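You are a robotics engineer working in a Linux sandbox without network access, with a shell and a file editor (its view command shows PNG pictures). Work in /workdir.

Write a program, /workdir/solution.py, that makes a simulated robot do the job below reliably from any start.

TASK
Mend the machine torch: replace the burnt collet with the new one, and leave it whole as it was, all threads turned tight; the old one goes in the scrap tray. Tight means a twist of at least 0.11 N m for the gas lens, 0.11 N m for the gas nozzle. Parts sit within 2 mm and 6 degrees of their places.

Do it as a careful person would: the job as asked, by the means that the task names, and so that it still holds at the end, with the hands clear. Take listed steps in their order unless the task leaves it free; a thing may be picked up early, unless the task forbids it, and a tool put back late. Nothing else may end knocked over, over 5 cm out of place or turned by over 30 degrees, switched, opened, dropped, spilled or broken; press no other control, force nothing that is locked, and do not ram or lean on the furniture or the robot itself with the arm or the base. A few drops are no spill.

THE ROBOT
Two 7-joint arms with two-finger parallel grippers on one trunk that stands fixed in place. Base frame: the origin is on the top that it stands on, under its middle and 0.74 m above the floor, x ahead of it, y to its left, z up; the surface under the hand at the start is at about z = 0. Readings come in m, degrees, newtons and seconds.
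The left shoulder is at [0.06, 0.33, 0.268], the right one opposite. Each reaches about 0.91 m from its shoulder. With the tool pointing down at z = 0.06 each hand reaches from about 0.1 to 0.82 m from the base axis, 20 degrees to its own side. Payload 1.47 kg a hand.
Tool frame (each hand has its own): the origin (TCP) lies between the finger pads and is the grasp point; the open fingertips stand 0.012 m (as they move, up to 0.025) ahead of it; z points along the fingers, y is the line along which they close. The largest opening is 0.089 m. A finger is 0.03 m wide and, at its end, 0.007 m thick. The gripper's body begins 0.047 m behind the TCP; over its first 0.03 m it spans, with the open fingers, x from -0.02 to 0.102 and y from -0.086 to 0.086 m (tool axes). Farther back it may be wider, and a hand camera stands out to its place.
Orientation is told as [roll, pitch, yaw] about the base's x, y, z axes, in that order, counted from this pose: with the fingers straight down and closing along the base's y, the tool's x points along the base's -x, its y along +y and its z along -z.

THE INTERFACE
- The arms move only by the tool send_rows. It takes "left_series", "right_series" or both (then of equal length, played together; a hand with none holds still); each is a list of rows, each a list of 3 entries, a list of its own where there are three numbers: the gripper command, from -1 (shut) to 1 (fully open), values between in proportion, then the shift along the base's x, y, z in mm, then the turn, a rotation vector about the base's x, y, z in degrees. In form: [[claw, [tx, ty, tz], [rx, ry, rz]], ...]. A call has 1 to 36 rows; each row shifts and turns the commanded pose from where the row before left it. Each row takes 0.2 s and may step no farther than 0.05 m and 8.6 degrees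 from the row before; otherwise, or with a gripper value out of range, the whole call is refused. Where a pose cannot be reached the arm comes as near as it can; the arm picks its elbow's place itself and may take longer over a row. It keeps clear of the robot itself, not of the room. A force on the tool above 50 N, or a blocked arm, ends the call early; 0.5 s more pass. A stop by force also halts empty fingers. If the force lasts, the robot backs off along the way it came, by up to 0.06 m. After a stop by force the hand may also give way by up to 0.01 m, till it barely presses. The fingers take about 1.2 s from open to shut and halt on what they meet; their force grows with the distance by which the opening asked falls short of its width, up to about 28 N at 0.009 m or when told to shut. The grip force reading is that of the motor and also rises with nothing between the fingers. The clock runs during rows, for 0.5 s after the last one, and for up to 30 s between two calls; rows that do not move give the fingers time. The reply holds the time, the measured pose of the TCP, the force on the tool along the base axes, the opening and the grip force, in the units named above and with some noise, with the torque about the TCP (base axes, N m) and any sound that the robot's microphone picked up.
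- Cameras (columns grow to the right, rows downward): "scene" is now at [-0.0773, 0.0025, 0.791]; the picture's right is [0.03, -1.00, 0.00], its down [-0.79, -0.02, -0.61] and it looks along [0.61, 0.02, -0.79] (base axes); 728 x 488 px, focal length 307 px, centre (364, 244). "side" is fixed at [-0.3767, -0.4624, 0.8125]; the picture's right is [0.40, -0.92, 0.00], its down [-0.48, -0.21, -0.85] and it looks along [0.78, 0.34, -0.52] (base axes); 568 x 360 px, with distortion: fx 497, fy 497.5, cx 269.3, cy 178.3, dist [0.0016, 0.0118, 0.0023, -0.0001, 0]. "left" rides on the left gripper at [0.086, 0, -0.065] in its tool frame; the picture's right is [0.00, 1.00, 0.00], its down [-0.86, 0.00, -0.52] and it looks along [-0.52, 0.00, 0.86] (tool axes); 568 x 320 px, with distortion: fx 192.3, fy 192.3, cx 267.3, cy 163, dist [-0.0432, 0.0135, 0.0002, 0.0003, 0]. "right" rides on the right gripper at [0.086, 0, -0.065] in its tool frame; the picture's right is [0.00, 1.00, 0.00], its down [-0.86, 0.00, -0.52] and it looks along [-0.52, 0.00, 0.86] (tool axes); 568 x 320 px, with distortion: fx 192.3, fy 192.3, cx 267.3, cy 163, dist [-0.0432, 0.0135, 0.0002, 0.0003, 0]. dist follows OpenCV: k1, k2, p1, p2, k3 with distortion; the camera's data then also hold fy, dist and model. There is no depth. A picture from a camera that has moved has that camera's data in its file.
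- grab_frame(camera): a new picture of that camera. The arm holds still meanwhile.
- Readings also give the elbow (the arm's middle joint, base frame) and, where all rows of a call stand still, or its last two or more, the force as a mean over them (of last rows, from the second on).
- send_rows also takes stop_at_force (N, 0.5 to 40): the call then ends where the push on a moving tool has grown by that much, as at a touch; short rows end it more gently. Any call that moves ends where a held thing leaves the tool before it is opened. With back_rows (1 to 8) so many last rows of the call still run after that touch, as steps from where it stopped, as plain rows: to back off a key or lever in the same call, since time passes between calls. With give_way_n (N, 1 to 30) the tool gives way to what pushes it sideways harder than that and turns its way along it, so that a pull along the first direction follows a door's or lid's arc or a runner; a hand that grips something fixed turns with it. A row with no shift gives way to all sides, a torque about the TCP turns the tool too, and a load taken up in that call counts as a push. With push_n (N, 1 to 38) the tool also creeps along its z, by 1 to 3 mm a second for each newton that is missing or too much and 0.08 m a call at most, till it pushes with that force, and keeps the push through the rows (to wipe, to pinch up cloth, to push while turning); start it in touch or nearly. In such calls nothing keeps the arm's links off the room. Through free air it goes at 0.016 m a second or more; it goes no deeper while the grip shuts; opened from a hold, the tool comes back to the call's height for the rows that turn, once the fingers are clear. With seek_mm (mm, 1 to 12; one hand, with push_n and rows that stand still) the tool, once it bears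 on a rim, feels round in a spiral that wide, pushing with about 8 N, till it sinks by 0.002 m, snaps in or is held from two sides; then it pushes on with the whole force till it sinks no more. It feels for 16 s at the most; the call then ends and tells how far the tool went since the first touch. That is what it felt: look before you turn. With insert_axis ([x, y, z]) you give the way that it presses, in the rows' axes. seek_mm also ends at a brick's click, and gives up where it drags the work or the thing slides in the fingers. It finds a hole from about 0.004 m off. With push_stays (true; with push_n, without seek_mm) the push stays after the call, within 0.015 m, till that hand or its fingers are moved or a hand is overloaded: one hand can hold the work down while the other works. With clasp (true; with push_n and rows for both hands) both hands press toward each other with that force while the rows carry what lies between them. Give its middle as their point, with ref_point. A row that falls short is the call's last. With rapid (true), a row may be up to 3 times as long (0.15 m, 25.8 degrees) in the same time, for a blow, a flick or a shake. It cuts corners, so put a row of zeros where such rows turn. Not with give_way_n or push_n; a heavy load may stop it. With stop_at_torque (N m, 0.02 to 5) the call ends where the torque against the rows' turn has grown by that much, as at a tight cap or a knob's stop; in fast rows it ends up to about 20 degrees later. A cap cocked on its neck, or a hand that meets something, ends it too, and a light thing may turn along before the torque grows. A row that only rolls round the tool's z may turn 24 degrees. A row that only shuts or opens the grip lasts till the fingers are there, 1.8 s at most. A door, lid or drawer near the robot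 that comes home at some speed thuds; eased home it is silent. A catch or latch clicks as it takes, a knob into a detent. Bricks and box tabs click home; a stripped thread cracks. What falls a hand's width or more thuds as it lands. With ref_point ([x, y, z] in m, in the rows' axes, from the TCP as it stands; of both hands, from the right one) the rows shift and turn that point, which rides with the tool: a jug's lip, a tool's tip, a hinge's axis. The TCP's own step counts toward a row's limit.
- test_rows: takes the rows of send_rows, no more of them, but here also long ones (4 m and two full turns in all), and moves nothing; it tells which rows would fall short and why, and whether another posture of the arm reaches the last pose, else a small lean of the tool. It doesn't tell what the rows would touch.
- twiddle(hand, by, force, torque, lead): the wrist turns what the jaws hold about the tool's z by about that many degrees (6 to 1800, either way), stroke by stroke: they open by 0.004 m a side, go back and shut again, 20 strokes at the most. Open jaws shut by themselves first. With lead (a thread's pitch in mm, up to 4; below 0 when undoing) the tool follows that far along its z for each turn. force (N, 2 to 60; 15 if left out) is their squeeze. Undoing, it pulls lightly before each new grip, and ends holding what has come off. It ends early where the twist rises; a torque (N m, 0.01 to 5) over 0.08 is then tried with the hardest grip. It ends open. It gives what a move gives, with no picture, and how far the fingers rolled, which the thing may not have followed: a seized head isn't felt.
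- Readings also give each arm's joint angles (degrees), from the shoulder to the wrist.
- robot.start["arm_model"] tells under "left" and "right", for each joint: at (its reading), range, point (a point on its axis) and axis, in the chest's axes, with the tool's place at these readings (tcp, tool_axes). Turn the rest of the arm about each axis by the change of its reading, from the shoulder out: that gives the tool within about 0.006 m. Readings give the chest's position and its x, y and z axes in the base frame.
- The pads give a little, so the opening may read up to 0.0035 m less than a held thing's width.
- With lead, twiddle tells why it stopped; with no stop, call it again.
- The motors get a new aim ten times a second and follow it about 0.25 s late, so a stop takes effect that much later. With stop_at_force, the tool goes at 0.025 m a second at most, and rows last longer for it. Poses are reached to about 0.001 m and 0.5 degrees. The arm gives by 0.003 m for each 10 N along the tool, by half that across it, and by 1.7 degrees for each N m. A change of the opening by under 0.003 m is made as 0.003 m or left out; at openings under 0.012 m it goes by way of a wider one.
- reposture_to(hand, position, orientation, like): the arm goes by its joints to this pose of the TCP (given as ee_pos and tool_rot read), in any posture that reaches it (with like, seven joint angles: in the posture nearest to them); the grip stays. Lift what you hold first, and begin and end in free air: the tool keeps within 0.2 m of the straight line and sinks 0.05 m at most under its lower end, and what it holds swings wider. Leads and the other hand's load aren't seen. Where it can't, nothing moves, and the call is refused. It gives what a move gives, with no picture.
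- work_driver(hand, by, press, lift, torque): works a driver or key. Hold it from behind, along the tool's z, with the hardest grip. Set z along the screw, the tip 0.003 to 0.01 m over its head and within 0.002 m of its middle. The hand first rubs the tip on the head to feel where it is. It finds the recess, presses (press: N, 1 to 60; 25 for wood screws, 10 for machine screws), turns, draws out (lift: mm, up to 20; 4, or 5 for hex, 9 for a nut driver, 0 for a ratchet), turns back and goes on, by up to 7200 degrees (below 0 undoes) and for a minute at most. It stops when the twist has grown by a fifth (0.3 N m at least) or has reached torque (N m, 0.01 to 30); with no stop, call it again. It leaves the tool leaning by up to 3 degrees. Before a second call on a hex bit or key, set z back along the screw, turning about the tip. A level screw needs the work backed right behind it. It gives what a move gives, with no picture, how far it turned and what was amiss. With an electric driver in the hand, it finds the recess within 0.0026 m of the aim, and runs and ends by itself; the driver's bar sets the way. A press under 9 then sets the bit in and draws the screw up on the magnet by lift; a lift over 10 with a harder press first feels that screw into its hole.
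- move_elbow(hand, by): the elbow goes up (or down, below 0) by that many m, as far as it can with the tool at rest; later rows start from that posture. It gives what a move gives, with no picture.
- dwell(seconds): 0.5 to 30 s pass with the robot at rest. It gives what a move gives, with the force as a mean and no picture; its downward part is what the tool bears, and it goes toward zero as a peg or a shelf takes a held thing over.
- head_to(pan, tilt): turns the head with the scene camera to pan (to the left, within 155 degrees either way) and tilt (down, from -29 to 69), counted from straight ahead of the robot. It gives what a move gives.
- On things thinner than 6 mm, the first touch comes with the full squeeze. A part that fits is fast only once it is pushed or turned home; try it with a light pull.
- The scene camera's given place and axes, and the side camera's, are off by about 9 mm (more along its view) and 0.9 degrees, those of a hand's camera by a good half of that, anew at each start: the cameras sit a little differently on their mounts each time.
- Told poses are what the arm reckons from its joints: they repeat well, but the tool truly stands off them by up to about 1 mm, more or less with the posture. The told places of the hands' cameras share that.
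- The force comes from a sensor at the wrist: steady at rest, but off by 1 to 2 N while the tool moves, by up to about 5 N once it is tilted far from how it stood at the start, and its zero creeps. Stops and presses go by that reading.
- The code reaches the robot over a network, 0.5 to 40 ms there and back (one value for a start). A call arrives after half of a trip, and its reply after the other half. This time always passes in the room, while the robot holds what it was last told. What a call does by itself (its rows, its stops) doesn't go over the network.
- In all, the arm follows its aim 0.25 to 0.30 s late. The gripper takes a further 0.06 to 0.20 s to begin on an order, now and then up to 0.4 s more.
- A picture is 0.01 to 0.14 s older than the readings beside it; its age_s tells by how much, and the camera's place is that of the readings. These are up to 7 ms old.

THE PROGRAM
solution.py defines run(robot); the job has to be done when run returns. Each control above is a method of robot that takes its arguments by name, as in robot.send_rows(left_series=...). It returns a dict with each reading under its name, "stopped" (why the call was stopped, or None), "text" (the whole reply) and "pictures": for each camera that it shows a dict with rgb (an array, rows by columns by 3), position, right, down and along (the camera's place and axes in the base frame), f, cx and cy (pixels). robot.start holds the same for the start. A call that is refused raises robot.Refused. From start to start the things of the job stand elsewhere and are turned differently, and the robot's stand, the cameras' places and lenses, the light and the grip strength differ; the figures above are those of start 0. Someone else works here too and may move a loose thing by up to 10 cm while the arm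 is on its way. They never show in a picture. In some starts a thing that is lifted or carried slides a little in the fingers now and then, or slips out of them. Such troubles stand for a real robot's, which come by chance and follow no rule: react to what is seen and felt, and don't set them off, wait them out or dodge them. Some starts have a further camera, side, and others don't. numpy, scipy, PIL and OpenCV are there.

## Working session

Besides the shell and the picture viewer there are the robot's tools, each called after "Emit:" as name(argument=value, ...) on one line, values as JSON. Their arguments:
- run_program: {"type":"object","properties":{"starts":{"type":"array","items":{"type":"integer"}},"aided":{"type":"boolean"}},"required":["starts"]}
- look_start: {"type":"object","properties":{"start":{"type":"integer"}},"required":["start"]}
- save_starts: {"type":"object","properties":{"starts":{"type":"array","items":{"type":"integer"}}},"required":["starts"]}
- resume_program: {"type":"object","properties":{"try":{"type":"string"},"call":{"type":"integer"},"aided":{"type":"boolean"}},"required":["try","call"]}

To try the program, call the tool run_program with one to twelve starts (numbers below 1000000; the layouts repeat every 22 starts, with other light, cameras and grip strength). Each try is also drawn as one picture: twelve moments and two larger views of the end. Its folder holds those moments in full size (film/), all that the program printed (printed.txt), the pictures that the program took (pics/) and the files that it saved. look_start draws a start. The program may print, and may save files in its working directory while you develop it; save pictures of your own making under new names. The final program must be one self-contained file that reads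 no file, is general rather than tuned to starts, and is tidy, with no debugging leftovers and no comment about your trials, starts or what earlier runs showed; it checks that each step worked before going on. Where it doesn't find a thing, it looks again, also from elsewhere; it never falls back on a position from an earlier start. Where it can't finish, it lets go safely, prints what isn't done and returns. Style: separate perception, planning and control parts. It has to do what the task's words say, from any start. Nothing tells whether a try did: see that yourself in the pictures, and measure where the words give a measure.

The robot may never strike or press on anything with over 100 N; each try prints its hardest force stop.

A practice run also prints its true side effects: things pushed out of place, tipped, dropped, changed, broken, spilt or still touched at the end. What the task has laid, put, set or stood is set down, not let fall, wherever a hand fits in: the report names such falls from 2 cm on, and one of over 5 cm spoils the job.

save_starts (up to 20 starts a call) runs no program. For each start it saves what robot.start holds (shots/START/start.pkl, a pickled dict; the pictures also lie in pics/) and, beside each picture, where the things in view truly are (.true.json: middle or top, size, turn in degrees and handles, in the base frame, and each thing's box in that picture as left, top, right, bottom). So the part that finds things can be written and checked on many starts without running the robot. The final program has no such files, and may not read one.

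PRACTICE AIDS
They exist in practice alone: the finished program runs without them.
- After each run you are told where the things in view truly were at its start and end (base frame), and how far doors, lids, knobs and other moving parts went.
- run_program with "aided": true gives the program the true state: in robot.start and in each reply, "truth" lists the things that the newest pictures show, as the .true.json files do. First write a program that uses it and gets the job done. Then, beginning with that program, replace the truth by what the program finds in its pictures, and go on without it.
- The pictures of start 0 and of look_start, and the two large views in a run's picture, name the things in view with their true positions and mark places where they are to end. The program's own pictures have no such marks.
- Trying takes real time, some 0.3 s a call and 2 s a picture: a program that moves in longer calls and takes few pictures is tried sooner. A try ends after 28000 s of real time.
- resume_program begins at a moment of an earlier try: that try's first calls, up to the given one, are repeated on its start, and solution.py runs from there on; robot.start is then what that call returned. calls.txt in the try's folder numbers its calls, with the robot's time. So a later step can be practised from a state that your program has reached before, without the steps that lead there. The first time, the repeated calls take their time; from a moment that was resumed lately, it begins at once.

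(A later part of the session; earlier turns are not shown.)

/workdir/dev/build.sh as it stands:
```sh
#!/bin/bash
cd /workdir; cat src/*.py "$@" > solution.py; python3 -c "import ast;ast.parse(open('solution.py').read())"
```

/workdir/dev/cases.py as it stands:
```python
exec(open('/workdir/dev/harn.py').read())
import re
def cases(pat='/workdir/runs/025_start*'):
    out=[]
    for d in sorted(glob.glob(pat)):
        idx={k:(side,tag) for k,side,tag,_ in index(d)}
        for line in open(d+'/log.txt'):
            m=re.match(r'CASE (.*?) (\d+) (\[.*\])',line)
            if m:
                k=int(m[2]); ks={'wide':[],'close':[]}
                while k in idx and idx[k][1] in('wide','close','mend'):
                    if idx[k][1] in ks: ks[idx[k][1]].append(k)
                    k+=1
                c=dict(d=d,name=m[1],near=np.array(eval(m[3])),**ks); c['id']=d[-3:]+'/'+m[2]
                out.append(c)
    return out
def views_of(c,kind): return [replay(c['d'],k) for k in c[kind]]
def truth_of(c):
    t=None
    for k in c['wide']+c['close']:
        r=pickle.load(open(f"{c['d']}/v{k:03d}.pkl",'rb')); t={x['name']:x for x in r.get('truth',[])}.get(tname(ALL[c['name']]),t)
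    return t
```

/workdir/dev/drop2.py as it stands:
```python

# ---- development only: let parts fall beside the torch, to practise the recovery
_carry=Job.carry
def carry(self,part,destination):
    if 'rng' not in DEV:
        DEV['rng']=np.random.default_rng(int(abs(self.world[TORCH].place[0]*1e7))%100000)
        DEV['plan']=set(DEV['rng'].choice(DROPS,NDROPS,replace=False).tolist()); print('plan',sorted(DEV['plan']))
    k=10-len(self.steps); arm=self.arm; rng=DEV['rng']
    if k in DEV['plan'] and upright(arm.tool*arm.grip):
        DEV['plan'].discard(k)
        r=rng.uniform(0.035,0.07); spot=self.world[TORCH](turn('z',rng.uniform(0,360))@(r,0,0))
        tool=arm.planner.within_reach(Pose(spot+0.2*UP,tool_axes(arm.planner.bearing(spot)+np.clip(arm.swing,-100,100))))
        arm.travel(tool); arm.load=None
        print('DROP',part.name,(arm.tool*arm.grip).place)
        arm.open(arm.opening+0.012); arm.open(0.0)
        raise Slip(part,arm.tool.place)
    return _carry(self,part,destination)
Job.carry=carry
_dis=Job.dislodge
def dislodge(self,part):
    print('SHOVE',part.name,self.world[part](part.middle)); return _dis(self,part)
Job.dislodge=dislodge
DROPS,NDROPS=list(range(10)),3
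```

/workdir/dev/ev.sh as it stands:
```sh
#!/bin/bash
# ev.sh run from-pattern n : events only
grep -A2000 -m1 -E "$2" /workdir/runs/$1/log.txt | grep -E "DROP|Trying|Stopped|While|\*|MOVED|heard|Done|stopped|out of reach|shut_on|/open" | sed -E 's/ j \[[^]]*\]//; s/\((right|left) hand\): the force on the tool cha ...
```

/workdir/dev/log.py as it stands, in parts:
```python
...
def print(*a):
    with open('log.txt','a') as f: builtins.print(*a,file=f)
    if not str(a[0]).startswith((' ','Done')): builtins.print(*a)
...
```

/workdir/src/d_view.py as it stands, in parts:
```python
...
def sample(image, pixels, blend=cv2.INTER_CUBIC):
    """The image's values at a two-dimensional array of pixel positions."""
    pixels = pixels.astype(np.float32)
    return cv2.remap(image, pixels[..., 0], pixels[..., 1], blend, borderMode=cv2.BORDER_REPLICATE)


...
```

View /workdir/runs/045_start884013/film.png

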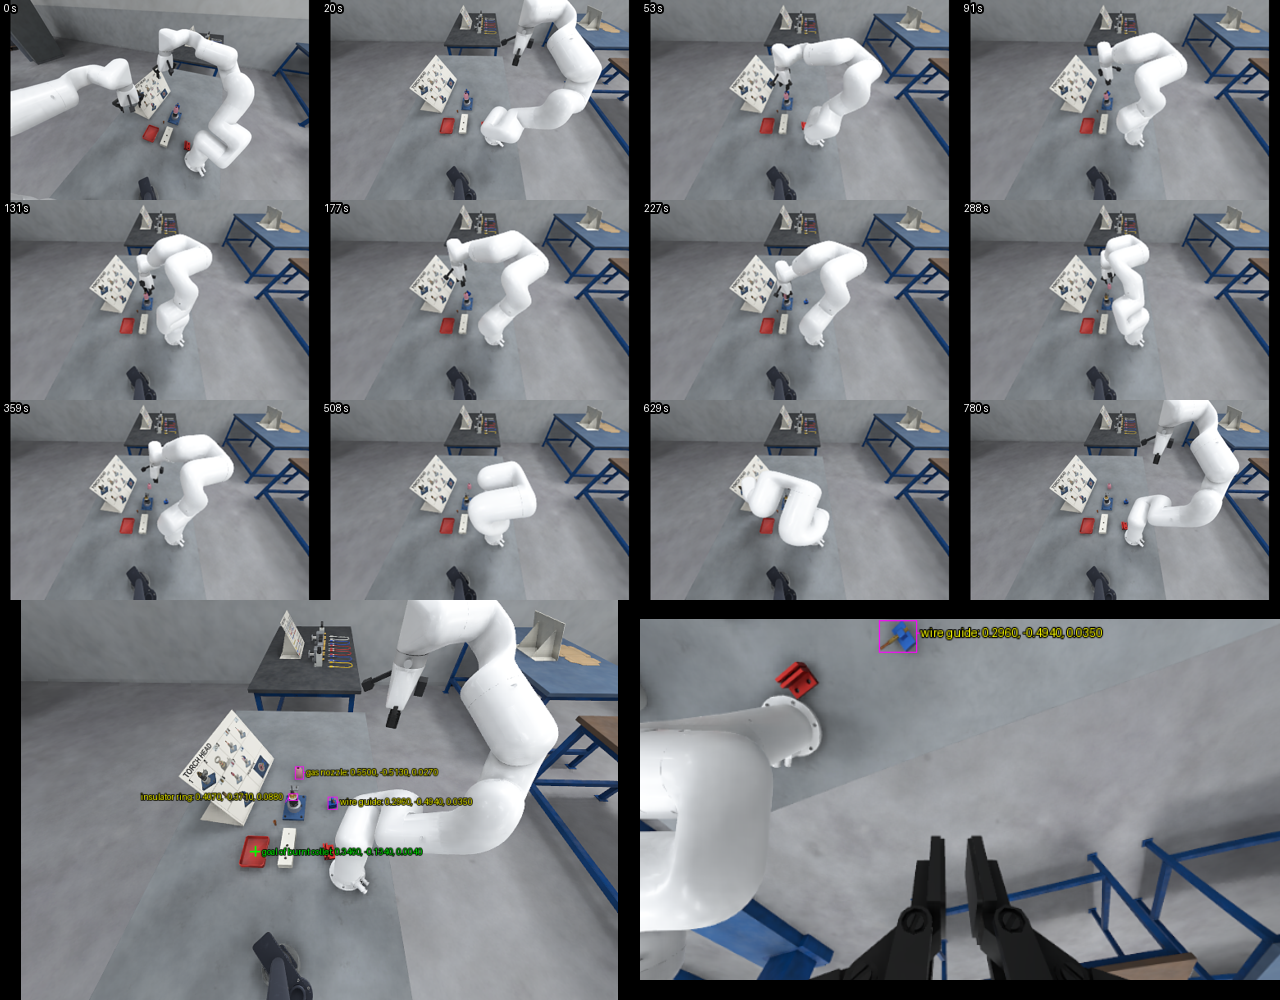

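```bash
cd /workdir && dev/ev.sh 045_start146857 "electrode has left" 70 215 | grep -v "unscrew/rewind"; echo; grep -B3 -m1 "electrode has left" runs/045_start146857/log.txt | cut -c1-200
```

```text
Trying again, since the electrode has left the fingers.
      r transfer/free_hand/open 1 t 329.9 p [0.598, -0.0738, 0.2057] r [0.0, 0.0, -149.9] F [-0.7, -0.1, 0.1] w 0.0119 
   * find_part True electrode at [ 0.5585 -0.1293  0.002 ] yaw -6.7 lean 90.0 ERR [-0.2  2.6  0. ] tyaw -98.0 ttilt 90
   * calibrate True torch at [ 0.6015 -0.0745  0.    ] yaw 0.1 lean 0.0 ERR [0.5 0.5]
      l approach/dislodge/open 1 t 415.8 p [0.5948, -0.0703, 0.2301] r [0.2, 0.1, -111.6] F [-0.1, -0.1, 0.1] w 0.0 
      l dislodge/feel/follow 7 t 424.1 p [0.6442, -0.1564, 0.0288] r [0.2, 35.1, -159.7] F [0.3, -0.6, 0.5] w 0.0 stopped in row 7 TOUCH
Trying again, since the electrode had to be pushed into the open.
      l transfer/free_hand/open 1 t 432.8 p [0.5663, -0.1352, 0.0724] r [0.2, 35.1, -159.7] F [0.7, -0.9, -0.3] w 0.0119 
   MOVED pointed tungsten electrode [0.592, -0.136, 0.002] [0.592, -0.131, 0.002] -100.0 90
   * KNOCK scrap tray at [ 0.3886  0.0502 -0.    ] yaw -0.4 lean 0.0 ERR [-1.4  0.2 -0.5] tyaw 0.0 ttilt 0 -> scrap tray at [ 0.3894  0.0522 -0.    ] yaw 0.2 lean 0.0 ERR [-0.6  2.2 -0.5] tyaw 0.0 ttilt 0
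   * find_part False electrode at [ 0.4977 -0.113   0.002 ] yaw -6.7 lean 90.0 ERR [-61.1  13.9   0. ] tyaw -100.0 ttilt 90
   * find_part True electrode at [ 0.562  -0.1265  0.002 ] yaw -8.5 lean 90.0 ERR [3.3 0.4 0. ] tyaw -100.0 ttilt 90
      l approach/dislodge/open 1 t 514.3 p [0.5991, -0.0833, 0.1741] r [0.1, 0.1, -126.5] F [0.0, 0.0, 0.6] w 0.0 
      l dislodge/feel/follow 7 t 521.9 p [0.6545, -0.1377, 0.0287] r [0.6, 35.2, -159.1] F [0.6, -0.7, 0.8] w 0.0 stopped in row 7 TOUCH
Trying again, since the electrode had to be pushed into the open.
      l transfer/free_hand/open 1 t 530.5 p [0.5732, -0.1371, 0.0724] r [0.7, 35.2, -159.0] F [0.6, -0.6, 0.2] w 0.0119 
   MOVED pointed tungsten electrode [0.592, -0.131, 0.002] [0.541, -0.127, 0.002] -105.0 90
   * find_part True electrode at [ 0.5119 -0.1179  0.002 ] yaw -14.3 lean 90.0 ERR [3.3 0.7 0. ] tyaw -105.0 ttilt 90
      r pick/approach/open 1 t 590.8 p [0.1993, -0.6283, 0.4181] r [0.0, -0.1, -155.0] F [-0.6, -0.4, 0.0] w 0.024 
      r pick/feel/follow 4 t 598.7 p [0.5181, -0.1192, 0.0249] r [-0.1, -0.1, 165.6] F [-0.7, -0.3, 0.4] w 0.024 stopped in row 4 TOUCH
      r transfer/pick/shut_on 1 t 600.1 p [0.518, -0.119, 0.0256] r [-0.1, -0.1, 165.6] F [-0.7, -0.1, 1.6] w 0.0032 
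      r pick/feel/follow 4 t 601.1 p [0.518, -0.1191, 0.0396] r [-0.1, -0.1, 165.6] F [-0.5, -0.3, -0.6] w 0.0 stopped in row 4 (right hand): the held thing left the tool; the commanded pose is now the measured one
Trying again, since the electrode has left the fingers.
      r transfer/free_hand/open 1 t 602.3 p [0.5176, -0.1195, 0.0398] r [-0.1, -0.1, 165.6] F [-0.7, -0.5, -0.1] w 0.0119 
   MOVED pointed tungsten electrode [0.541, -0.127, 0.002] [0.542, -0.123, 0.002] 76.0 90
   * find_part True electrode at [ 0.5095 -0.1132  0.002 ] yaw -15.0 lean 90.0 ERR [-0.2  1.   0. ] tyaw 76.0 ttilt 90
      r pick/approach/open 1 t 656.2 p [0.4464, -0.0542, 0.1485] r [0.1, 0.0, -51.5] F [-0.6, -0.5, 0.1] w 0.024 
      r pick/feel/follow 4 t 664.4 p [0.5165, -0.1147, 0.0251] r [0.2, -0.1, 164.8] F [-0.7, -0.9, 0.9] w 0.024 stopped in row 4 TOUCH
      r transfer/pick/shut_on 1 t 665.8 p [0.5165, -0.115, 0.0252] r [0.2, -0.1, 164.7] F [-0.7, -1.6, 1.0] w 0.0035 
      r travel/go/follow 21 t 669.3 p [0.5161, -0.1161, 0.1189] r [0.0, 0.0, 167.3] F [-0.4, -0.5, 0.1] w 0.0 stopped in row 4 (right hand): the held thing left the tool; the commanded pose is now the measured one
Trying again, since the electrode has left the fingers.
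      r transfer/free_hand/open 1 t 670.5 p [0.5159, -0.1157, 0.1187] r [0.0, 0.0, 167.3] F [-0.4, -0.4, 0.2] w 0.0119 
   * find_part True electrode at [ 0.4944 -0.1407  0.002 ] yaw -23.0 lean 90.0 ERR [0.2 1.  0. ] tyaw 72.0 ttilt 90
      r pick/approach/open 1 t 714.3 p [0.4464, -0.0541, 0.1483] r [0.3, 0.1, -51.8] F [-0.4, -0.3, 0.1] w 0.024 
      r pick/feel/follow 4 t 724.1 p [0.5444, -0.1568, 0.0291] r [0.1, -34.9, 162.0] F [-0.8, -0.7, 1.0] w 0.024 stopped in row 4 TOUCH
      r transfer/pick/shut_on 1 t 725.9 p [0.5444, -0.1568, 0.0291] r [0.1, -34.9, 162.0] F [-0.5, -0.6, 0.3] w 0.0041 
      r move/go/follow 2 t 728.4 p [0.5443, -0.1568, 0.0626] r [0.1, -34.8, 162.0] F [-0.3, -0.5, 0.0] w 0.0 stopped in row 2 (right hand): the held thing left the tool; the commanded pose is now the measured one
Trying again, since the electrode has left the fingers.
      r transfer/free_hand/open 1 t 729.6 p [0.5443, -0.1567, 0.0626] r [0.1, -34.8, 162.0] F [-0.2, -0.4, 0.0] w 0.0119 
   * find_part True electrode at [ 0.4862 -0.1378  0.002 ] yaw -17.5 lean 90.0 ERR [0.1 1.1 0. ] tyaw 72.0 ttilt 90
      r pick/approach/open 1 t 774.9 p [0.4802, -0.1217, 0.1136] r [0.2, -0.1, -60.4] F [-0.3, -0.6, 0.1] w 0.024 
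      r pick/feel/follow 4 t 784.6 p [0.536, -0.1543, 0.0293] r [-0.1, -35.1, 162.8] F [-0.3, -0.9, 0.9] w 0.024 stopped in row 4 TOUCH
      r transfer/pick/shut_on 1 t 786.0 p [0.5359, -0.1543, 0.0292] r [-0.1, -35.1, 162.8] F [-0.3, -0.8, 0.2] w 0.0041 
   * check_grip None electrode at [ 0.4573 -0.0693  0.0817] yaw -45.1 lean 0.3 ERR [-0.5  0.7  0.2] tyaw -30.0 ttilt 2
   * refine True spares holder at [ 0.4088 -0.0683  0.    ] yaw -0.2 lean 0.0 ERR [-1.2  1.7  0. ] tyaw 0.0 ttilt 0
   * check_grip None electrode at [ 0.4582 -0.069   0.048 ] yaw -45.1 lean 0.3 ERR [-0.6  1.   0.5] tyaw -30.0 ttilt 2
   * refine True spares holder at [ 0.4083 -0.0681  0.    ] yaw -0.1 lean 0.0 ERR [-1.7  1.9  0. ] tyaw 0.0 ttilt 0
      r insert/feel/follow 9 t 803.3 p [0.4388, -0.0493, 0.0586] r [0.2, 54.9, 135.0] F [-0.1, -0.2, 0.7] w 0.0041 stopped in row 7 TOUCH
      r transfer/put/open 1 t 804.5 p [0.4388, -0.0493, 0.0585] r [0.2, 54.9, 135.1] F [-0.6, -0.4, -0.1] w 0.024 
      r pick/approach/open 1 t 807.7 p [0.4186, -0.0291, 0.1095] r [0.2, 54.9, 135.1] F [-0.6, -0.3, -0.3] w 0.024 
   * refine True spares holder at [ 0.4077 -0.0687  0.    ] yaw -0.2 lean 0.0 ERR [-2.3  1.3  0. ] tyaw 0.0 ttilt 0
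   * measure_lean True electrode at [ 0.458  -0.0689  0.006 ] yaw -0.2 lean 0.2 ERR [-1.1  1.  -0.5] tyaw -30.0 ttilt 0
      r transfer/pick/shut_on 1 t 823.8 p [0.4579, -0.0692, 0.07] r [0.1, 0.1, -105.0] F [-0.1, -0.9, 0.1] w 0.0041 
   * check_grip None electrode at [ 0.5998 -0.0751  0.1415] yaw -44.4 lean 0.3 ERR [-1.2  1.   0. ] tyaw -74.0 ttilt 0
   * refine True torch at [ 0.5993 -0.0735  0.    ] yaw -0.5 lean 0.0 ERR [-1.7  1.5]
      r insert/feel/follow 11 t 838.2 p [0.6002, -0.0736, 0.1485] r [0.2, -0.2, -150.0] F [-0.5, -0.8, 0.8] w 0.0041 stopped in row 9 TOUCH
      r transfer/put/open 1 t 839.4 p [0.5994, -0.0737, 0.1485] r [0.1, -0.2, -150.0] F [-0.4, -0.8, 0.1] w 0.024 
Done: fit the electrode.
      r pick/approach/open 1 t 841.8 p [0.5996, -0.0737, 0.1883] r [0.2, -0.1, -150.0] F [-0.3, -0.9, -0.1] w 0.0421 
   * refine True gas lens at [0.2005 0.0708 0.    ] yaw 45.0 lean 0.0 ERR [-1.5 -0.2 -0. ] tyaw 50.0 ttilt 0
      r transfer/pick/shut_on 1 t 850.8 p [0.2004, 0.0704, 0.0306] r [0.1, -0.1, -104.7] F [-0.4, -0.7, 0.3] w 0.0224 
   * check_grip None gas lens at [ 0.5976 -0.0742  0.1783] yaw -0.2 lean 0.2 ERR [-2.4  0.9  0.3] tyaw 5.0 ttilt 0
   * refine True torch at [ 0.5991 -0.0737  0.    ] yaw -0.5 lean 0.0 ERR [-1.9  1.3]
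      r insert/feel/follow 20 t 864.1 p [0.5989, -0.0746, 0.1339] r [0.0, -0.3, -150.3] F [-0.3, -0.7, 0.8] w 0.0219 stopped in row 18 TOUCH
      r screw_on/rewind/open 1 t 865.3 p [0.5999, -0.0745, 0.134] r [0.0, -0.3, -150.3] F [-0.3, -1.1, 0.2] w 0.0365 
      r screw_on/rewind/shut_on 1 t 869.4 p [0.5992, -0.0744, 0.1341] r [0.0, -0.3, -44.5] F [-0.5, -1.4, 0.0] w 0.0219 
      r screw_on/rewind/open 1 t 875.2 p [0.5992, -0.0742, 0.1332] r [0.2, -0.3, 95.6] F [-0.5, -1.1, 0.0] w 0.0365 
      r screw_on/rewind/shut_on 1 t 880.3 p [0.5995, -0.0747, 0.1332] r [0.0, -0.4, -44.4] F [-1.5, -1.9, 0.3] w 0.0219 
      r screw_on/rewind/open 1 t 887.2 p [0.5992, -0.0749, 0.132] r [0.1, -0.3, 95.2] F [-0.5, -1.0, 0.2] w 0.0359 
      r screw_on/rewind/shut_on 1 t 892.4 p [0.5997, -0.0747, 0.132] r [0.0, -0.3, -44.8] F [-0.9, -1.2, 0.3] w 0.0224 

      r pick/feel/follow 8 t 324.9 p [0.4578, -0.0685, 0.1017] e [-0.3  0.1 -0.5] r [-0.3, 0.3, -149.9] F [-0.7, -0.2, -0.3] Tz 0.0 w 0.0041 j [-94, -18, 126, 125, 21, 45, -12] 
      r move/go/follow 2 t 326.0 p [0.4582, -0.0691, 0.1199] e [ 0.1 -0.5 -0.3] r [0.1, 0.1, -149.9] F [-0.6, -0.4, -0.4] Tz -0.01 w 0.0041 j [-94, -15, 125, 124, 17, 47, -9] 
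      r travel/go/follow 13 t 328.7 p [0.5979, -0.0741, 0.206] e [0. 0. 0.] r [0.1, 0.0, -149.9] F [-0.7, -0.2, -0.3] Tz 0.02 w 0.0 j [-116, -35, 128, 85, 28, 73, -21] stopped in row 12 (right hand): 
Trying again, since the electrode has left the fingers.
```

```bash
cd /workdir && grep -B12 -A12 -m1 "missed the gas lens" runs/045_start286490/log.txt | sed -E 's/ j \[[^]]*\]//' | cut -c1-200
```

```text
      r transfer/put/open 1 t 340.9 p [0.6514, -0.0247, 0.1487] e [ 0.4 -0.2 -0.1] r [0.0, 0.2, -150.7] F [-0.2, 0.2, 0.0] Tz -0.02 w 0.024 
      r move/go/follow 3 t 342.1 p [0.6508, -0.0244, 0.1887] e [-0.2  0.1  0.2] r [0.0, 0.2, -150.8] F [-0.3, 0.0, -0.1] Tz -0.01 w 0.024 
   v031 right put
Done: fit the electrode.
      r pick/approach/open 1 t 343.3 p [0.6508, -0.0244, 0.1886] e [-0.2  0.1  0.1] r [0.0, 0.2, -150.7] F [-0.2, 0.1, 0.0] Tz -0.01 w 0.042 
      r travel/go/follow 18 t 347.5 p [0.2718, 0.1392, 0.1061] e [-0.6 -0.4 -0.4] r [0.0, 0.1, -120.0] F [-0.2, 0.0, 0.0] Tz -0.01 w 0.042 
   v032 right approach
   * refine True gas lens at [0.2729 0.1405 0.    ] yaw 30.0 lean 0.0 ERR [-0.1 -0.5 -0. ] tyaw 51.0 ttilt 0 cpu 0.1
      r move/go/follow 3 t 348.9 p [0.2725, 0.1407, 0.0582] e [-0.4  0.2 -0.3] r [0.0, 0.2, -120.0] F [-0.3, 0.0, -0.2] Tz -0.01 w 0.042 
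      r pick/feel/follow 7 t 350.8 p [0.2728, 0.1407, 0.0304] e [-0.1  0.2 -0.1] r [0.0, 0.1, -120.0] F [-0.1, 0.1, 0.0] Tz -0.01 w 0.042 
      r transfer/pick/shut_on 1 t 352.6 p [0.2729, 0.1407, 0.0305] e [ 0.   0.2 -0. ] r [0.0, 0.1, -120.0] F [-0.1, -0.2, -0.1] Tz 0.0 w 0.0 
      r transfer/pick/shut_on 1 t 353.4 p [0.2729, 0.1407, 0.0305] e [ 0.   0.2 -0. ] r [0.0, 0.1, -120.0] F [-0.2, 0.0, 0.1] Tz -0.01 w 0.0 
Trying again, since the fingers have missed the gas lens.
      r transfer/free_hand/open 1 t 354.5 p [0.2729, 0.1407, 0.0305] e [ 0.   0.2 -0. ] r [0.0, 0.1, -120.0] F [-0.2, 0.0, 0.1] Tz -0.01 w 0.012 
      r free_hand/feel/follow 11 t 357.3 p [0.2731, 0.1404, 0.0805] e [ 0.2 -0.1 -0. ] r [0.0, 0.2, -120.0] F [0.0, 0.1, 0.0] Tz -0.02 w 0.012 
      r travel/go/follow 17 t 361.2 p [0.3519, 0.0955, 0.2298] e [-0.3 -0.4 -0.2] r [-0.2, 0.1, 150.7] F [-0.3, 0.2, 0.0] Tz -0.01 w 0.012 
   MOVED gas lens [0.273, 0.141, 0.013] [0.367, 0.152, 0.013] 51.0 0
   v033 right look_at
      r travel/go/follow 17 t 365.2 p [0.3101, 0.2233, 0.2298] e [-0.3 -0.1 -0.2] r [0.1, -0.1, -114.1] F [-0.2, 0.0, -0.2] Tz -0.01 w 0.012 
   v034 right look_at
   * MISSES gas lens at [0.2729 0.1405 0.    ] yaw 30.0 lean 0.0 ERR [-94.1 -11.5  -0. ] tyaw 51.0 ttilt 0
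   * find_loose False gas lens at [0.2729 0.1405 0.    ] yaw 30.0 lean 0.0 ERR [-94.1 -11.5  -0. ] tyaw 51.0 ttilt 0 cpu 0.0
      r travel/go/follow 19 t 369.7 p [0.3848, 0.1369, 0.113] e [ 0.   0.2 -0. ] r [0.2, -0.1, 142.3] F [-0.1, 0.1, 0.0] Tz -0.01 w 0.012 
   v035 right look_at
      r travel/go/follow 17 t 373.7 p [0.3802, 0.1644, 0.1131] e [0.  0.1 0.1] r [-0.1, -0.1, -122.7] F [-0.1, 0.1, 0.1] Tz -0.01 w 0.012 
```

```bash
cd /workdir && export OMP_NUM_THREADS=1; cp -r src dev/src_v10; dev/build.sh dev/log.py dev/drop2.py; (nohup nice python dev/t3.py > /tmp/t3_c.txt 2>&1 &); python3 -c "
import random; random.seed(4711); print(random.sample(range(1000,1000000),120))" > dev/starts2.txt; cat dev/starts2.txt
```

```text
[143592, 915210, 515137, 729241, 578104, 30268, 889208, 376679, 970221, 361443, 701350, 847272, 812966, 51915, 315709, 23581, 451184, 313087, 722432, 932325, 349784, 999424, 761401, 909883, 736637, 565786, 324006, 190490, 736467, 165402, 39175, 566734, 937162, 871752, 530790, 393148, 195044, 458599, 653449, 108270, 240108, 289413, 859189, 899228, 998493, 17772, 816625, 145176, 135168, 103400, 689153, 5836, 8141, 255821, 129497, 160670, 497080, 127754, 290925, 497924, 870147, 443758, 574455, 137818, 571108, 129799, 854656, 249549, 104535, 762023, 136758, 233715, 244460, 333920, 105817, 377628, 607057, 571394, 343349, 215247, 277505, 900192, 384206, 203198, 554344, 707503, 647993, 855171, 796145, 362480, 580639, 221441, 329539, 529433, 752894, 809595, 628078, 318891, 609890, 346055, 429982, 78218, 654317, 708327, 402999, 649090, 964154, 261657, 575217, 476577, 910268, 859780, 294427, 654282, 529919, 656177, 81371, 857591, 425488, 14655]
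```

Emit:
run_program(starts=[143592,915210,515137,729241,578104,30268,889208,376679], aided=true)

```text
start 143592: the program ran to its end; ended at 902 s after 495 calls; force stops 0; side effects: none; picture: runs/046_start143592/film.png
truly, at the start (base frame, m): insulator ring middle [0.65, -0.025, 0.088], turned 0.0 degrees; new collet middle [0.564, 0.025, 0.016], turned -105.0 degrees; wire guide middle [0.684, -0.025, 0.12], turned 0.0 degrees; gas lens middle [0.65, -0.025, 0.112], turned 0.0 degrees; gas nozzle middle [0.65, -0.025, 0.118], turned 0.0 degrees; scrap top [0.44, 0.1, 0.004], turned 0.0 degrees; slotted block middle [0.45, -0.175, 0.014], turned 9.0 degrees; spares holder middle [0.46, -0.02, 0.015], turned 0.0 degrees; scrap tray middle [0.44, 0.1, 0.013], turned 0.0 degrees
truly, at the end (base frame, m): new collet middle [0.65, -0.025, 0.102], turned -106.0 degrees; wire guide middle [0.684, -0.025, 0.12], turned 0.0 degrees; gas lens middle [0.65, -0.025, 0.112], turned -3.0 degrees; gas nozzle middle [0.65, -0.025, 0.118], turned -138.0 degrees; burnt collet middle [0.441, 0.1, 0.02], turned 112.0 degrees; scrap top [0.44, 0.1, 0.004], turned 0.0 degrees
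plan [1, 4, 8]
DROP gas nozzle [ 0.6733 -0.0432  0.1645]
Trying again, since the gas nozzle has left the fingers.
DROP burnt collet [ 0.6153 -0.0564  0.1532]
Trying again, since the burnt collet has left the fingers.
DROP gas nozzle [ 0.5916 -0.03    0.1642]
Trying again, since the gas nozzle has left the fingers.

start 915210: the program ran to its end; ended at 1195 s after 646 calls; force stops 0; side effects: none; picture: runs/046_start915210/film.png
truly, at the start (base frame, m): insulator ring middle [0.65, -0.075, 0.088], turned 0.0 degrees; new collet middle [0.604, -0.148, 0.016], turned 6.0 degrees; wire guide middle [0.684, -0.075, 0.12], turned 0.0 degrees; gas nozzle middle [0.65, -0.075, 0.118], turned 0.0 degrees; scrap top [0.44, 0.05, 0.004], turned 0.0 degrees; scrap tray middle [0.44, 0.05, 0.013], turned 0.0 degrees; spares holder middle [0.46, -0.07, 0.015], turned 0.0 degrees; slotted block middle [0.45, -0.225, 0.014], turned 9.0 degrees
truly, at the end (base frame, m): insulator ring middle [0.65, -0.075, 0.088], turned 0.0 degrees; new collet middle [0.65, -0.075, 0.102], turned -174.0 degrees; wire guide middle [0.684, -0.075, 0.12], turned 0.0 degrees; gas nozzle middle [0.65, -0.075, 0.118], turned 11.0 degrees; burnt collet middle [0.44, 0.05, 0.02], turned 66.0 degrees; scrap top [0.44, 0.05, 0.004], turned 0.0 degrees
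plan [0, 5, 9]
DROP wire guide [ 0.6492 -0.0231  0.1656]
Trying again, since the wire guide has left the fingers.
Trying again, since a finger has met something by the wire guide.
DROP new collet [ 0.6071 -0.0946  0.1531]
Trying again, since the new collet has left the fingers.
DROP wire guide [ 0.6787 -0.052   0.1658]
Trying again, since the wire guide has left the fingers.

start 515137: the program ran to its end; ended at 1029 s after 559 calls; force stops 0; side effects: none; picture: runs/046_start515137/film.png
truly, at the start (base frame, m): insulator ring middle [0.6, -0.075, 0.088], turned 0.0 degrees; new collet middle [0.324, -0.145, 0.016], turned -155.0 degrees; wire guide middle [0.634, -0.075, 0.12], turned 0.0 degrees; gas nozzle middle [0.6, -0.075, 0.118], turned 0.0 degrees; scrap top [0.39, 0.05, 0.004], turned 0.0 degrees; scrap tray middle [0.39, 0.05, 0.013], turned 0.0 degrees; slotted block middle [0.4, -0.225, 0.014], turned 9.0 degrees; spares holder middle [0.41, -0.07, 0.015], turned 0.0 degrees
truly, at the end (base frame, m): insulator ring middle [0.6, -0.075, 0.088], turned 0.0 degrees; new collet middle [0.6, -0.075, 0.102], turned 144.0 degrees; wire guide middle [0.634, -0.075, 0.12], turned 0.0 degrees; gas nozzle middle [0.6, -0.075, 0.118], turned 10.0 degrees; burnt collet middle [0.39, 0.053, 0.02], turned 176.0 degrees; scrap top [0.39, 0.05, 0.004], turned 0.0 degrees
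plan [0, 4, 6]
DROP wire guide [ 0.6662 -0.0673  0.1654]
Trying again, since the wire guide has left the fingers.
DROP burnt collet [ 0.5662 -0.0568  0.1528]
Trying again, since the burnt collet has left the fingers.
Trying again, since the burnt collet is not where it was.
DROP electrode [ 0.669  -0.0669  0.1353]
Trying again, since the electrode has left the fingers.

start 729241: the program ran to its end; ended at 1128 s after 613 calls; force stops 0; side effects: none; picture: runs/046_start729241/film.png
truly, at the start (base frame, m): insulator ring middle [0.6, -0.075, 0.088], turned 0.0 degrees; new collet middle [0.324, -0.145, 0.016], turned -155.0 degrees; wire guide middle [0.634, -0.075, 0.12], turned 0.0 degrees; gas nozzle middle [0.6, -0.075, 0.118], turned 0.0 degrees; scrap top [0.39, 0.05, 0.004], turned 0.0 degrees; slotted block middle [0.4, -0.225, 0.014], turned 9.0 degrees; spares holder middle [0.41, -0.07, 0.015], turned 0.0 degrees; scrap tray middle [0.39, 0.05, 0.013], turned 0.0 degrees
truly, at the end (base frame, m): new collet middle [0.6, -0.075, 0.102], turned 141.0 degrees; wire guide middle [0.634, -0.075, 0.12], turned 1.0 degrees; gas lens middle [0.6, -0.075, 0.112], turned 10.0 degrees; gas nozzle middle [0.6, -0.075, 0.118], turned 6.0 degrees; burnt collet middle [0.39, 0.05, 0.02], turned 95.0 degrees; scrap top [0.39, 0.05, 0.004], turned 0.0 degrees
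plan [0, 4, 7]
DROP wire guide [ 0.5647 -0.1076  0.1659]
Trying again, since the wire guide has left the fingers.
Trying again, since the burnt collet has left the fingers.
DROP burnt collet [ 0.623  -0.0437  0.1537]
Trying again, since the burnt collet has left the fingers.
Trying again, since a finger has met something by the burnt collet.
DROP gas lens [ 0.6159 -0.0369  0.1693]
Trying again, since the gas lens has left the fingers.
SHOVE gas lens [ 0.6175 -0.0364  0.025 ]
Trying again, since the gas lens had to be pushed into the open.
Trying again, since the gas lens has left the fingers.

start 578104: the program ran to its end; ended at 1141 s after 634 calls; force stops 0; side effects: none; picture: runs/046_start578104/film.png
truly, at the start (base frame, m): insulator ring middle [0.65, -0.075, 0.088], turned 0.0 degrees; new collet middle [0.604, -0.148, 0.016], turned 6.0 degrees; wire guide middle [0.684, -0.075, 0.12], turned 0.0 degrees; gas nozzle middle [0.65, -0.075, 0.118], turned 0.0 degrees; scrap top [0.44, 0.05, 0.004], turned 0.0 degrees; scrap tray middle [0.44, 0.05, 0.013], turned 0.0 degrees; slotted block middle [0.45, -0.225, 0.014], turned 9.0 degrees; spares holder middle [0.46, -0.07, 0.015], turned 0.0 degrees
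truly, at the end (base frame, m): insulator ring middle [0.65, -0.075, 0.088], turned 0.0 degrees; new collet middle [0.65, -0.075, 0.102], turned -21.0 degrees; wire guide middle [0.683, -0.075, 0.12], turned 0.0 degrees; gas nozzle middle [0.65, -0.075, 0.118], turned 34.0 degrees; burnt collet middle [0.44, 0.049, 0.02], turned 63.0 degrees; scrap top [0.44, 0.05, 0.004], turned 0.0 degrees
plan [5, 7, 8]
DROP new collet [ 0.68   -0.1265  0.1526]
Trying again, since the new collet has left the fingers.
DROP gas lens [ 0.6636 -0.0175  0.1696]
Trying again, since the gas lens has left the fingers.
DROP gas nozzle [ 0.6914 -0.0771  0.1643]
Trying again, since the gas nozzle has left the fingers.
Trying again, since the gas nozzle has left the fingers.
Trying again, since the wire guide has left the fingers.

start 30268: the program ran to its end; ended at 2188 s after 969 calls; force stops 0; side effects: none; picture: runs/046_start30268/film.png
truly, at the start (base frame, m): insulator ring middle [0.6, -0.025, 0.088], turned 0.0 degrees; new collet middle [0.542, -0.162, 0.016], turned 90.0 degrees; wire guide middle [0.634, -0.025, 0.12], turned 0.0 degrees; gas nozzle middle [0.6, -0.025, 0.118], turned 0.0 degrees; scrap top [0.39, 0.1, 0.004], turned 0.0 degrees; scrap tray middle [0.39, 0.1, 0.013], turned 0.0 degrees; spares holder middle [0.41, -0.02, 0.015], turned 0.0 degrees; slotted block middle [0.4, -0.175, 0.014], turned 9.0 degrees
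truly, at the end (base frame, m): new collet middle [0.542, -0.162, 0.016], turned 90.0 degrees; wire guide middle [0.679, -0.199, 0.035], turned 90.0 degrees; gas lens middle [0.203, 0.102, 0.013], turned 51.0 degrees; gas nozzle middle [0.2, -0.038, 0.027], turned 53.0 degrees; scrap top [0.39, 0.1, 0.004], turned 0.0 degrees
plan [0, 3, 4]
DROP wire guide [ 0.6442 -0.0537  0.1648]
Trying again, since the wire guide has left the fingers.
DROP electrode [ 0.5504 -0.0204  0.1352]
Trying again, since the electrode has left the fingers.
SHOVE electrode [ 0.5708 -0.0473  0.014 ]
Trying again, since the electrode had to be pushed into the open.
SHOVE electrode [ 0.5699 -0.0368  0.014 ]
Trying again, since the electrode had to be pushed into the open.
SHOVE electrode [ 0.5685 -0.0359  0.014 ]
Trying again, since the electrode had to be pushed into the open.
SHOVE electrode [ 0.5621 -0.0307  0.014 ]
Trying again, since the electrode had to be pushed into the open.
SHOVE electrode [ 0.5639 -0.0276  0.014 ]
Trying again, since the electrode had to be pushed into the open.
SHOVE electrode [ 0.5639 -0.0275  0.014 ]
Trying again, since the electrode had to be pushed into the open.
SHOVE electrode [ 0.5656 -0.0253  0.014 ]
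Trying again, since the electrode had to be pushed into the open.
Stopped, since the electrode is nowhere to be seen.
Not done: pull the electrode out.
Not done: put the burnt collet in the scrap tray.
Not done: fit the new collet.
Not done: fit the electrode.
Not done: screw the gas lens on.
Not done: screw the gas nozzle on.
Not done: fit the wire guide.

start 889208: the program ran to its end; ended at 1000 s after 573 calls; force stops 0; side effects: none; picture: runs/046_start889208/film.png
truly, at the start (base frame, m): insulator ring middle [0.6, -0.075, 0.088], turned 0.0 degrees; new collet middle [0.53, -0.003, 0.016], turned -17.0 degrees; wire guide middle [0.634, -0.075, 0.12], turned 0.0 degrees; gas nozzle middle [0.6, -0.075, 0.118], turned 0.0 degrees; scrap top [0.39, 0.05, 0.004], turned 0.0 degrees; scrap tray middle [0.39, 0.05, 0.013], turned 0.0 degrees; spares holder middle [0.41, -0.07, 0.015], turned 0.0 degrees; slotted block middle [0.4, -0.225, 0.014], turned 9.0 degrees; leaflet middle [0.704, 0.261, 0.133], turned -3.0 degrees
truly, at the end (base frame, m): insulator ring middle [0.6, -0.075, 0.088], turned 0.0 degrees; new collet middle [0.601, -0.075, 0.102], turned -178.0 degrees; wire guide middle [0.634, -0.075, 0.12], turned 0.0 degrees; gas nozzle middle [0.6, -0.075, 0.118], turned 10.0 degrees; scrap top [0.39, 0.05, 0.004], turned 0.0 degrees
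plan [2, 5, 7]
DROP gas lens [ 0.5756 -0.1267  0.1698]
Trying again, since the gas lens has left the fingers.
DROP new collet [ 0.5512 -0.0686  0.1538]
Trying again, since the new collet has left the fingers.
Trying again, since the fingers have missed the gas lens.
DROP gas lens [ 0.6057 -0.0065  0.1694]
Trying again, since the gas lens has left the fingers.

start 376679: the program ran to its end; ended at 1075 s after 591 calls; force stops 0; side effects: none; picture: runs/046_start376679/film.png
truly, at the start (base frame, m): insulator ring middle [0.513, 0.265, 0.088], turned 45.0 degrees; new collet middle [0.441, 0.057, 0.016], turned 124.0 degrees; wire guide middle [0.537, 0.289, 0.12], turned 45.0 degrees; gas nozzle middle [0.513, 0.265, 0.118], turned 45.0 degrees; scrap top [0.298, 0.193, 0.004], turned 33.0 degrees; leaflet middle [0.463, 0.548, 0.133], turned 35.0 degrees; spares holder middle [0.375, 0.134, 0.015], turned 45.0 degrees; slotted block middle [0.477, 0.017, 0.014], turned 54.0 degrees
truly, at the end (base frame, m): insulator ring middle [0.513, 0.265, 0.088], turned 45.0 degrees; new collet middle [0.513, 0.265, 0.102], turned 143.0 degrees; wire guide middle [0.537, 0.289, 0.12], turned 45.0 degrees; gas nozzle middle [0.513, 0.265, 0.118], turned 50.0 degrees; burnt collet middle [0.293, 0.2, 0.009], turned 30.0 degrees; scrap top [0.298, 0.193, 0.004], turned 33.0 degrees; leaflet middle [0.463, 0.548, 0.133], turned 35.0 degrees
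plan [3, 4, 6]
DROP electrode [0.4668 0.3019 0.1355]
Trying again, since the electrode has left the fingers.
DROP burnt collet [0.4715 0.2925 0.1527]
Trying again, since the burnt collet has left the fingers.
DROP electrode [0.5519 0.2636 0.1361]
Trying again, since the electrode has left the fingers.
Trying again, since the fingers have missed the electrode.
Trying again, since the fingers have missed the electrode.
```

```bash
cd /workdir; grep -c . /tmp/t3_c.txt; grep -c "NOT FOUND" /tmp/t3_c.txt; grep "NOT FOUND" /tmp/t3_c.txt | cut -c1-200; pgrep -f t3.py; diff <(sed -E 's/ [0-9.]+s$//' /tmp/t3_b.txt) <(sed -E 's/ [0-9.]+s$//' /tmp/t3_c.txt | grep -v electrode) | cut -c1-220 | head -20; grep electrode /tmp/t3_c.txt | sed -E 's/others.*widesock \[[^]]*\]//' | cut -c1-150
```

```text
85
1
524/44 burnt collet z 0.009 far 0.01 wide rank 0 vote 0.55 others [0.33, 0.28, 0.26, 0.24] sock [] widesock [] NOT FOUND 15.6s
4c4
< 521/49 burnt collet z 0.009 far 0.02 wide rank 0 vote 0.52 others [0.45, 0.41, 0.32, 0.19] sock [] widesock [] err [ 1.8 -1.   0.8] tilt 84/85 low 4.0
---
> 521/49 burnt collet z 0.009 far 0.02 wide rank 0 vote 0.52 others [0.45, 0.41, 0.32, 0.19] sock [] widesock [] err [ 5.  87.1  4.6] tilt 42/85 low 0.0
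520/37 electrode z 0.002 far 0.06 wide rank 0 vote 0.29  err [-2. -0.  0.] tilt 90/90 low 0.0 5.6s
521/30 electrode z 0.002 far 0.05 wide rank 0 vote 0.99  err [-1.1 -2.   0. ] tilt 90/90 low 0.0 15.5s
522/37 electrode z 0.118 far 0.06 wide rank None vote None  err [ 0.9 -0.1  0.5] tilt 0/0 low 85.0 0.4s
522/44 electrode z 0.002 far 0.07 wide rank 0 vote 0.42  err [1.8 0.2 0. ] tilt 90/90 low 0.0 9.8s
524/30 electrode z 0.118 far 0.00 wide rank None vote None  err [-0.4  0.9  0.5] tilt 0/0 low 85.0 0.2s
524/37 electrode z 0.032 far 0.03 wide rank 0 vote 0.93  err [-1.6  1.3  0. ] tilt 90/90 low 30.0 7.3s
525/30 electrode z 0.118 far 0.00 wide rank None vote None  err [-0.3 -0.8  0.5] tilt 0/0 low 85.0 0.2s
525/37 electrode z 0.008 far 0.06 wide rank 0 vote 0.56  err [0.7 1.6 0.6] tilt 104/104 low 0.0 9.6s
526/30 electrode z 0.118 far 0.00 wide rank None vote None  err [-0.3  0.   0.5] tilt 0/0 low 85.0 0.2s
526/37 electrode z 0.032 far 0.03 wide rank 0 vote 0.33  err [-0.6  0.2  0. ] tilt 90/90 low 30.0 7.9s
527/37 electrode z 0.118 far 0.00 wide rank None vote None  err [0.2 0.5 0.5] tilt 0/0 low 85.0 0.2s
527/44 electrode z 0.04 far 0.00 wide rank None vote None  err [-0.3 -0.2 -0.6] tilt 4/4 low 6.0 0.3s
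528/37 electrode z 0.002 far 0.13 wide rank 0 vote 0.51  err [0.2 1.2 0. ] tilt 90/90 low 0.0 5.8s
529/30 electrode z 0.002 far 0.08 wide rank 0 vote 0.6  err [1.2 0.4 0. ] tilt 90/90 low 0.0 14.5s
530/37 electrode z 0.032 far 0.01 wide rank 0 vote 0.9  err [0.5 1.  0. ] tilt 90/90 low 30.0 42.6s
533/30 electrode z 0.002 far 0.08 wide rank 0 vote 0.97  err [1.  1.4 0. ] tilt 90/90 low 0.0 36.1s
```

```bash
cd /workdir && grep -A2000 -m1 "DROP electrode" runs/046_start30268/log.txt | grep -E "DROP|Trying|Stopped|MOVED|SHOVE|find_part|dislodge/(feel|move)|/open" | sed -E 's/ j \[[^]]*\]//; s/\((right|left) hand\): the force on the tool changed by as much as was asked.*/TOUCH/; s#/follow/send2?##; s#/send2##; s/ e \[[^]]*\]//; s/ Tz [-0-9.]*//; s/ cpu.*//' | grep -v "free_hand/open" | cut -c1-170 | head -64
```

```text
DROP electrode [ 0.5504 -0.0204  0.1352]
      r put/carry/open 1 t 419.8 p [0.5504, -0.0205, 0.1996] r [0.0, 0.0, -147.1] F [0.1, -0.1, -0.1] w 0.0161 heard: thud
      r put/carry/open 1 t 421.0 p [0.5504, -0.0205, 0.1995] r [0.0, 0.0, -147.1] F [0.0, 0.0, -0.1] w 0.0 
Trying again, since the electrode has left the fingers.
   * find_part True electrode at [ 0.5499 -0.0221  0.014 ] yaw -52.5 lean 90.0 ERR [ 1.3 -0.9  0. ] tyaw 39.0 ttilt 90
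SHOVE electrode [ 0.5708 -0.0473  0.014 ]
      r dislodge/dislodge/open 1 t 485.1 p [0.59, -0.0099, 0.2275] r [0.2, 0.0, -54.8] F [0.2, 0.2, -0.2] w 0.0 
      r dislodge/feel/follow 7 t 491.3 p [0.6233, -0.0852, 0.0382] r [0.5, 34.9, -59.5] F [-0.1, 0.2, -0.1] w 0.0 
      r dislodge/feel/follow 20 t 494.2 p [0.5797, -0.0732, 0.0407] r [0.7, 34.8, -59.3] F [-1.6, -0.6, 3.0] w 0.0 stopped in row 12 TOUCH
Trying again, since the electrode had to be pushed into the open.
   MOVED pointed tungsten electrode [0.57, -0.047, 0.014] [0.57, -0.036, 0.014] 9.0 90
   * find_part False electrode at [ 0.4891 -0.0058  0.014 ] yaw -52.5 lean 90.0 ERR [-59.6   4.4   0. ] tyaw 9.0 ttilt 90
   * find_part True electrode at [ 0.5648 -0.0045  0.014 ] yaw -81.3 lean 90.0 ERR [-0.  -1.6  0. ] tyaw 9.0 ttilt 90
SHOVE electrode [ 0.5699 -0.0368  0.014 ]
      r dislodge/dislodge/open 1 t 581.8 p [0.5558, 0.0075, 0.1263] r [0.0, 0.0, -51.9] F [0.1, 0.1, -0.3] w 0.0 
      r dislodge/feel/follow 7 t 588.3 p [0.5895, -0.0726, 0.0406] r [0.7, 34.9, -39.1] F [0.3, -0.2, 0.4] w 0.0 stopped in row 7 TOUCH
      r dislodge/feel/follow 15 t 592.9 p [0.5195, -0.0729, 0.0415] r [0.7, 34.9, -39.0] F [0.1, 0.1, -0.5] w 0.0 
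Trying again, since the electrode had to be pushed into the open.
   * find_part False electrode at [ 0.5158 -0.0045  0.014 ] yaw -81.3 lean 90.0 ERR [-48.   -3.6   0. ] tyaw 2.0 ttilt 90
   * find_part True electrode at [ 0.5675 -0.0032  0.014 ] yaw -88.2 lean 90.0 ERR [-0.5 -2.6  0. ] tyaw 2.0 ttilt 90
SHOVE electrode [ 0.5685 -0.0359  0.014 ]
      r dislodge/dislodge/open 1 t 682.7 p [0.5469, 0.0148, 0.1388] r [0.2, 0.2, -50.6] F [-0.1, -0.1, -0.3] w 0.0 
      r dislodge/feel/follow 7 t 688.9 p [0.5801, -0.0777, 0.0384] r [0.9, 35.0, -58.8] F [0.0, 0.0, 0.0] w 0.0 
      r dislodge/feel/follow 15 t 690.4 p [0.5712, -0.0732, 0.0404] r [0.9, 35.0, -58.7] F [-0.5, -0.8, 2.3] w 0.0 stopped in row 5 TOUCH
Trying again, since the electrode had to be pushed into the open.
   MOVED pointed tungsten electrode [0.569, -0.034, 0.014] [0.562, -0.029, 0.014] 7.0 90
   * find_part False electrode at [0.5251 0.0213 0.014 ] yaw -88.2 lean 90.0 ERR [-35.9  16.9   0. ] tyaw 7.0 ttilt 90
   * find_part True electrode at [0.5582 0.0018 0.014 ] yaw -84.0 lean 90.0 ERR [ 0.1 -2.5  0. ] tyaw 7.0 ttilt 90
SHOVE electrode [ 0.5621 -0.0307  0.014 ]
      r dislodge/dislodge/open 1 t 780.2 p [0.5488, 0.0109, 0.1288] r [-0.2, 0.0, -51.6] F [0.1, -0.3, -0.5] w 0.0 
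      r dislodge/feel/follow 7 t 788.0 p [0.5877, -0.0889, 0.0382] r [0.1, 34.8, -79.6] F [0.1, 0.0, -0.4] w 0.0 
      r dislodge/feel/follow 20 t 790.3 p [0.5638, -0.064, 0.0405] r [0.1, 34.9, -79.5] F [-0.6, 1.3, 2.2] w 0.0 stopped in row 9 TOUCH
Trying again, since the electrode had to be pushed into the open.
   MOVED pointed tungsten electrode [0.562, -0.029, 0.014] [0.564, -0.026, 0.014] -1.0 90
   * find_part True electrode at [0.5647 0.0052 0.014 ] yaw -91.2 lean 90.0 ERR [-0.1 -2.3  0. ] tyaw -1.0 ttilt 90
SHOVE electrode [ 0.5639 -0.0276  0.014 ]
      r dislodge/dislodge/open 1 t 861.3 p [0.5545, 0.0203, 0.1303] r [0.2, 0.1, -51.3] F [0.0, -0.1, -0.5] w 0.0 
      r dislodge/feel/follow 7 t 868.7 p [0.5898, -0.0793, 0.0388] r [0.1, 35.1, -79.9] F [0.0, 0.1, -0.1] w 0.0 
      r dislodge/feel/follow 20 t 870.6 p [0.5727, -0.07, 0.0407] r [0.0, 35.2, -79.9] F [-1.4, -0.2, 2.4] w 0.0 stopped in row 7 TOUCH
Trying again, since the electrode had to be pushed into the open.
   * find_part False electrode at [0.5102 0.0367 0.014 ] yaw -91.2 lean 90.0 ERR [-54.7  29.2   0. ] tyaw -1.0 ttilt 90
   * find_part True electrode at [0.5649 0.0052 0.014 ] yaw -91.6 lean 90.0 ERR [-0.1 -2.2  0. ] tyaw -1.0 ttilt 90
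SHOVE electrode [ 0.5639 -0.0275  0.014 ]
      r dislodge/dislodge/open 1 t 957.2 p [0.5545, 0.0151, 0.1293] r [0.1, 0.1, -51.6] F [-0.5, 0.1, -0.6] w 0.0 
      r dislodge/feel/follow 7 t 964.8 p [0.5897, -0.0799, 0.0386] r [0.3, 35.1, -79.7] F [-0.3, 0.4, -0.2] w 0.0 
      r dislodge/feel/follow 20 t 967.1 p [0.5627, -0.0635, 0.0406] r [0.3, 35.1, -79.6] F [-2.4, -0.1, 3.5] w 0.0 stopped in row 9 TOUCH
Trying again, since the electrode had to be pushed into the open.
   * find_part False electrode at [0.5103 0.0367 0.014 ] yaw -91.6 lean 90.0 ERR [-56.7  28.3   0. ] tyaw -6.0 ttilt 90
   * find_part False electrode at [0.5103 0.0367 0.014 ] yaw -91.6 lean 90.0 ERR [-56.7  28.3   0. ] tyaw -6.0 ttilt 90
   * find_part False electrode at [0.5103 0.0367 0.014 ] yaw -91.6 lean 90.0 ERR [-56.7  28.3   0. ] tyaw -6.0 ttilt 90
   * find_part False electrode at [0.5103 0.0367 0.014 ] yaw -91.6 lean 90.0 ERR [-56.7  28.3   0. ] tyaw -6.0 ttilt 90
   * find_part False electrode at [0.5103 0.0367 0.014 ] yaw -91.6 lean 90.0 ERR [-56.7  28.3   0. ] tyaw -6.0 ttilt 90
   * find_part False electrode at [0.5103 0.0367 0.014 ] yaw -91.6 lean 90.0 ERR [-56.7  28.3   0. ] tyaw -6.0 ttilt 90
   * find_part False electrode at [0.5103 0.0367 0.014 ] yaw -91.6 lean 90.0 ERR [-56.7  28.3   0. ] tyaw -6.0 ttilt 90
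   * find_part True electrode at [0.5693 0.0072 0.014 ] yaw -96.6 lean 90.0 ERR [-0.5 -1.1  0. ] tyaw -6.0 ttilt 90
SHOVE electrode [ 0.5656 -0.0253  0.014 ]
      r dislodge/dislodge/open 1 t 1204.2 p [0.5451, -0.0163, 0.1552] r [0.0, 0.1, -55.2] F [-0.4, 0.4, -0.2] w 0.0 
      r dislodge/feel/follow 7 t 1211.4 p [0.583, -0.0828, 0.0389] r [0.5, 35.1, -78.9] F [0.1, 0.3, -0.1] w 0.0 
      r dislodge/feel/follow 19 t 1213.6 p [0.5619, -0.0611, 0.0406] r [0.4, 35.2, -78.8] F [-1.8, 1.5, 3.0] w 0.0 stopped in row 8 TOUCH
Trying again, since the electrode had to be pushed into the open.
   MOVED pointed tungsten electrode [0.566, -0.025, 0.014] [0.569, -0.022, 0.014] -16.0 90
   * find_part False electrode at [0.5247 0.0518 0.014 ] yaw -96.6 lean 90.0 ERR [-48.   40.5   0. ] tyaw -16.0 ttilt 90
   * find_part False electrode at [0.5247 0.0518 0.014 ] yaw -96.6 lean 90.0 ERR [-48.   40.5   0. ] tyaw -16.0 ttilt 90
   * find_part False electrode at [0.5247 0.0518 0.014 ] yaw -96.6 lean 90.0 ERR [-48.   40.5   0. ] tyaw -16.0 ttilt 90
```

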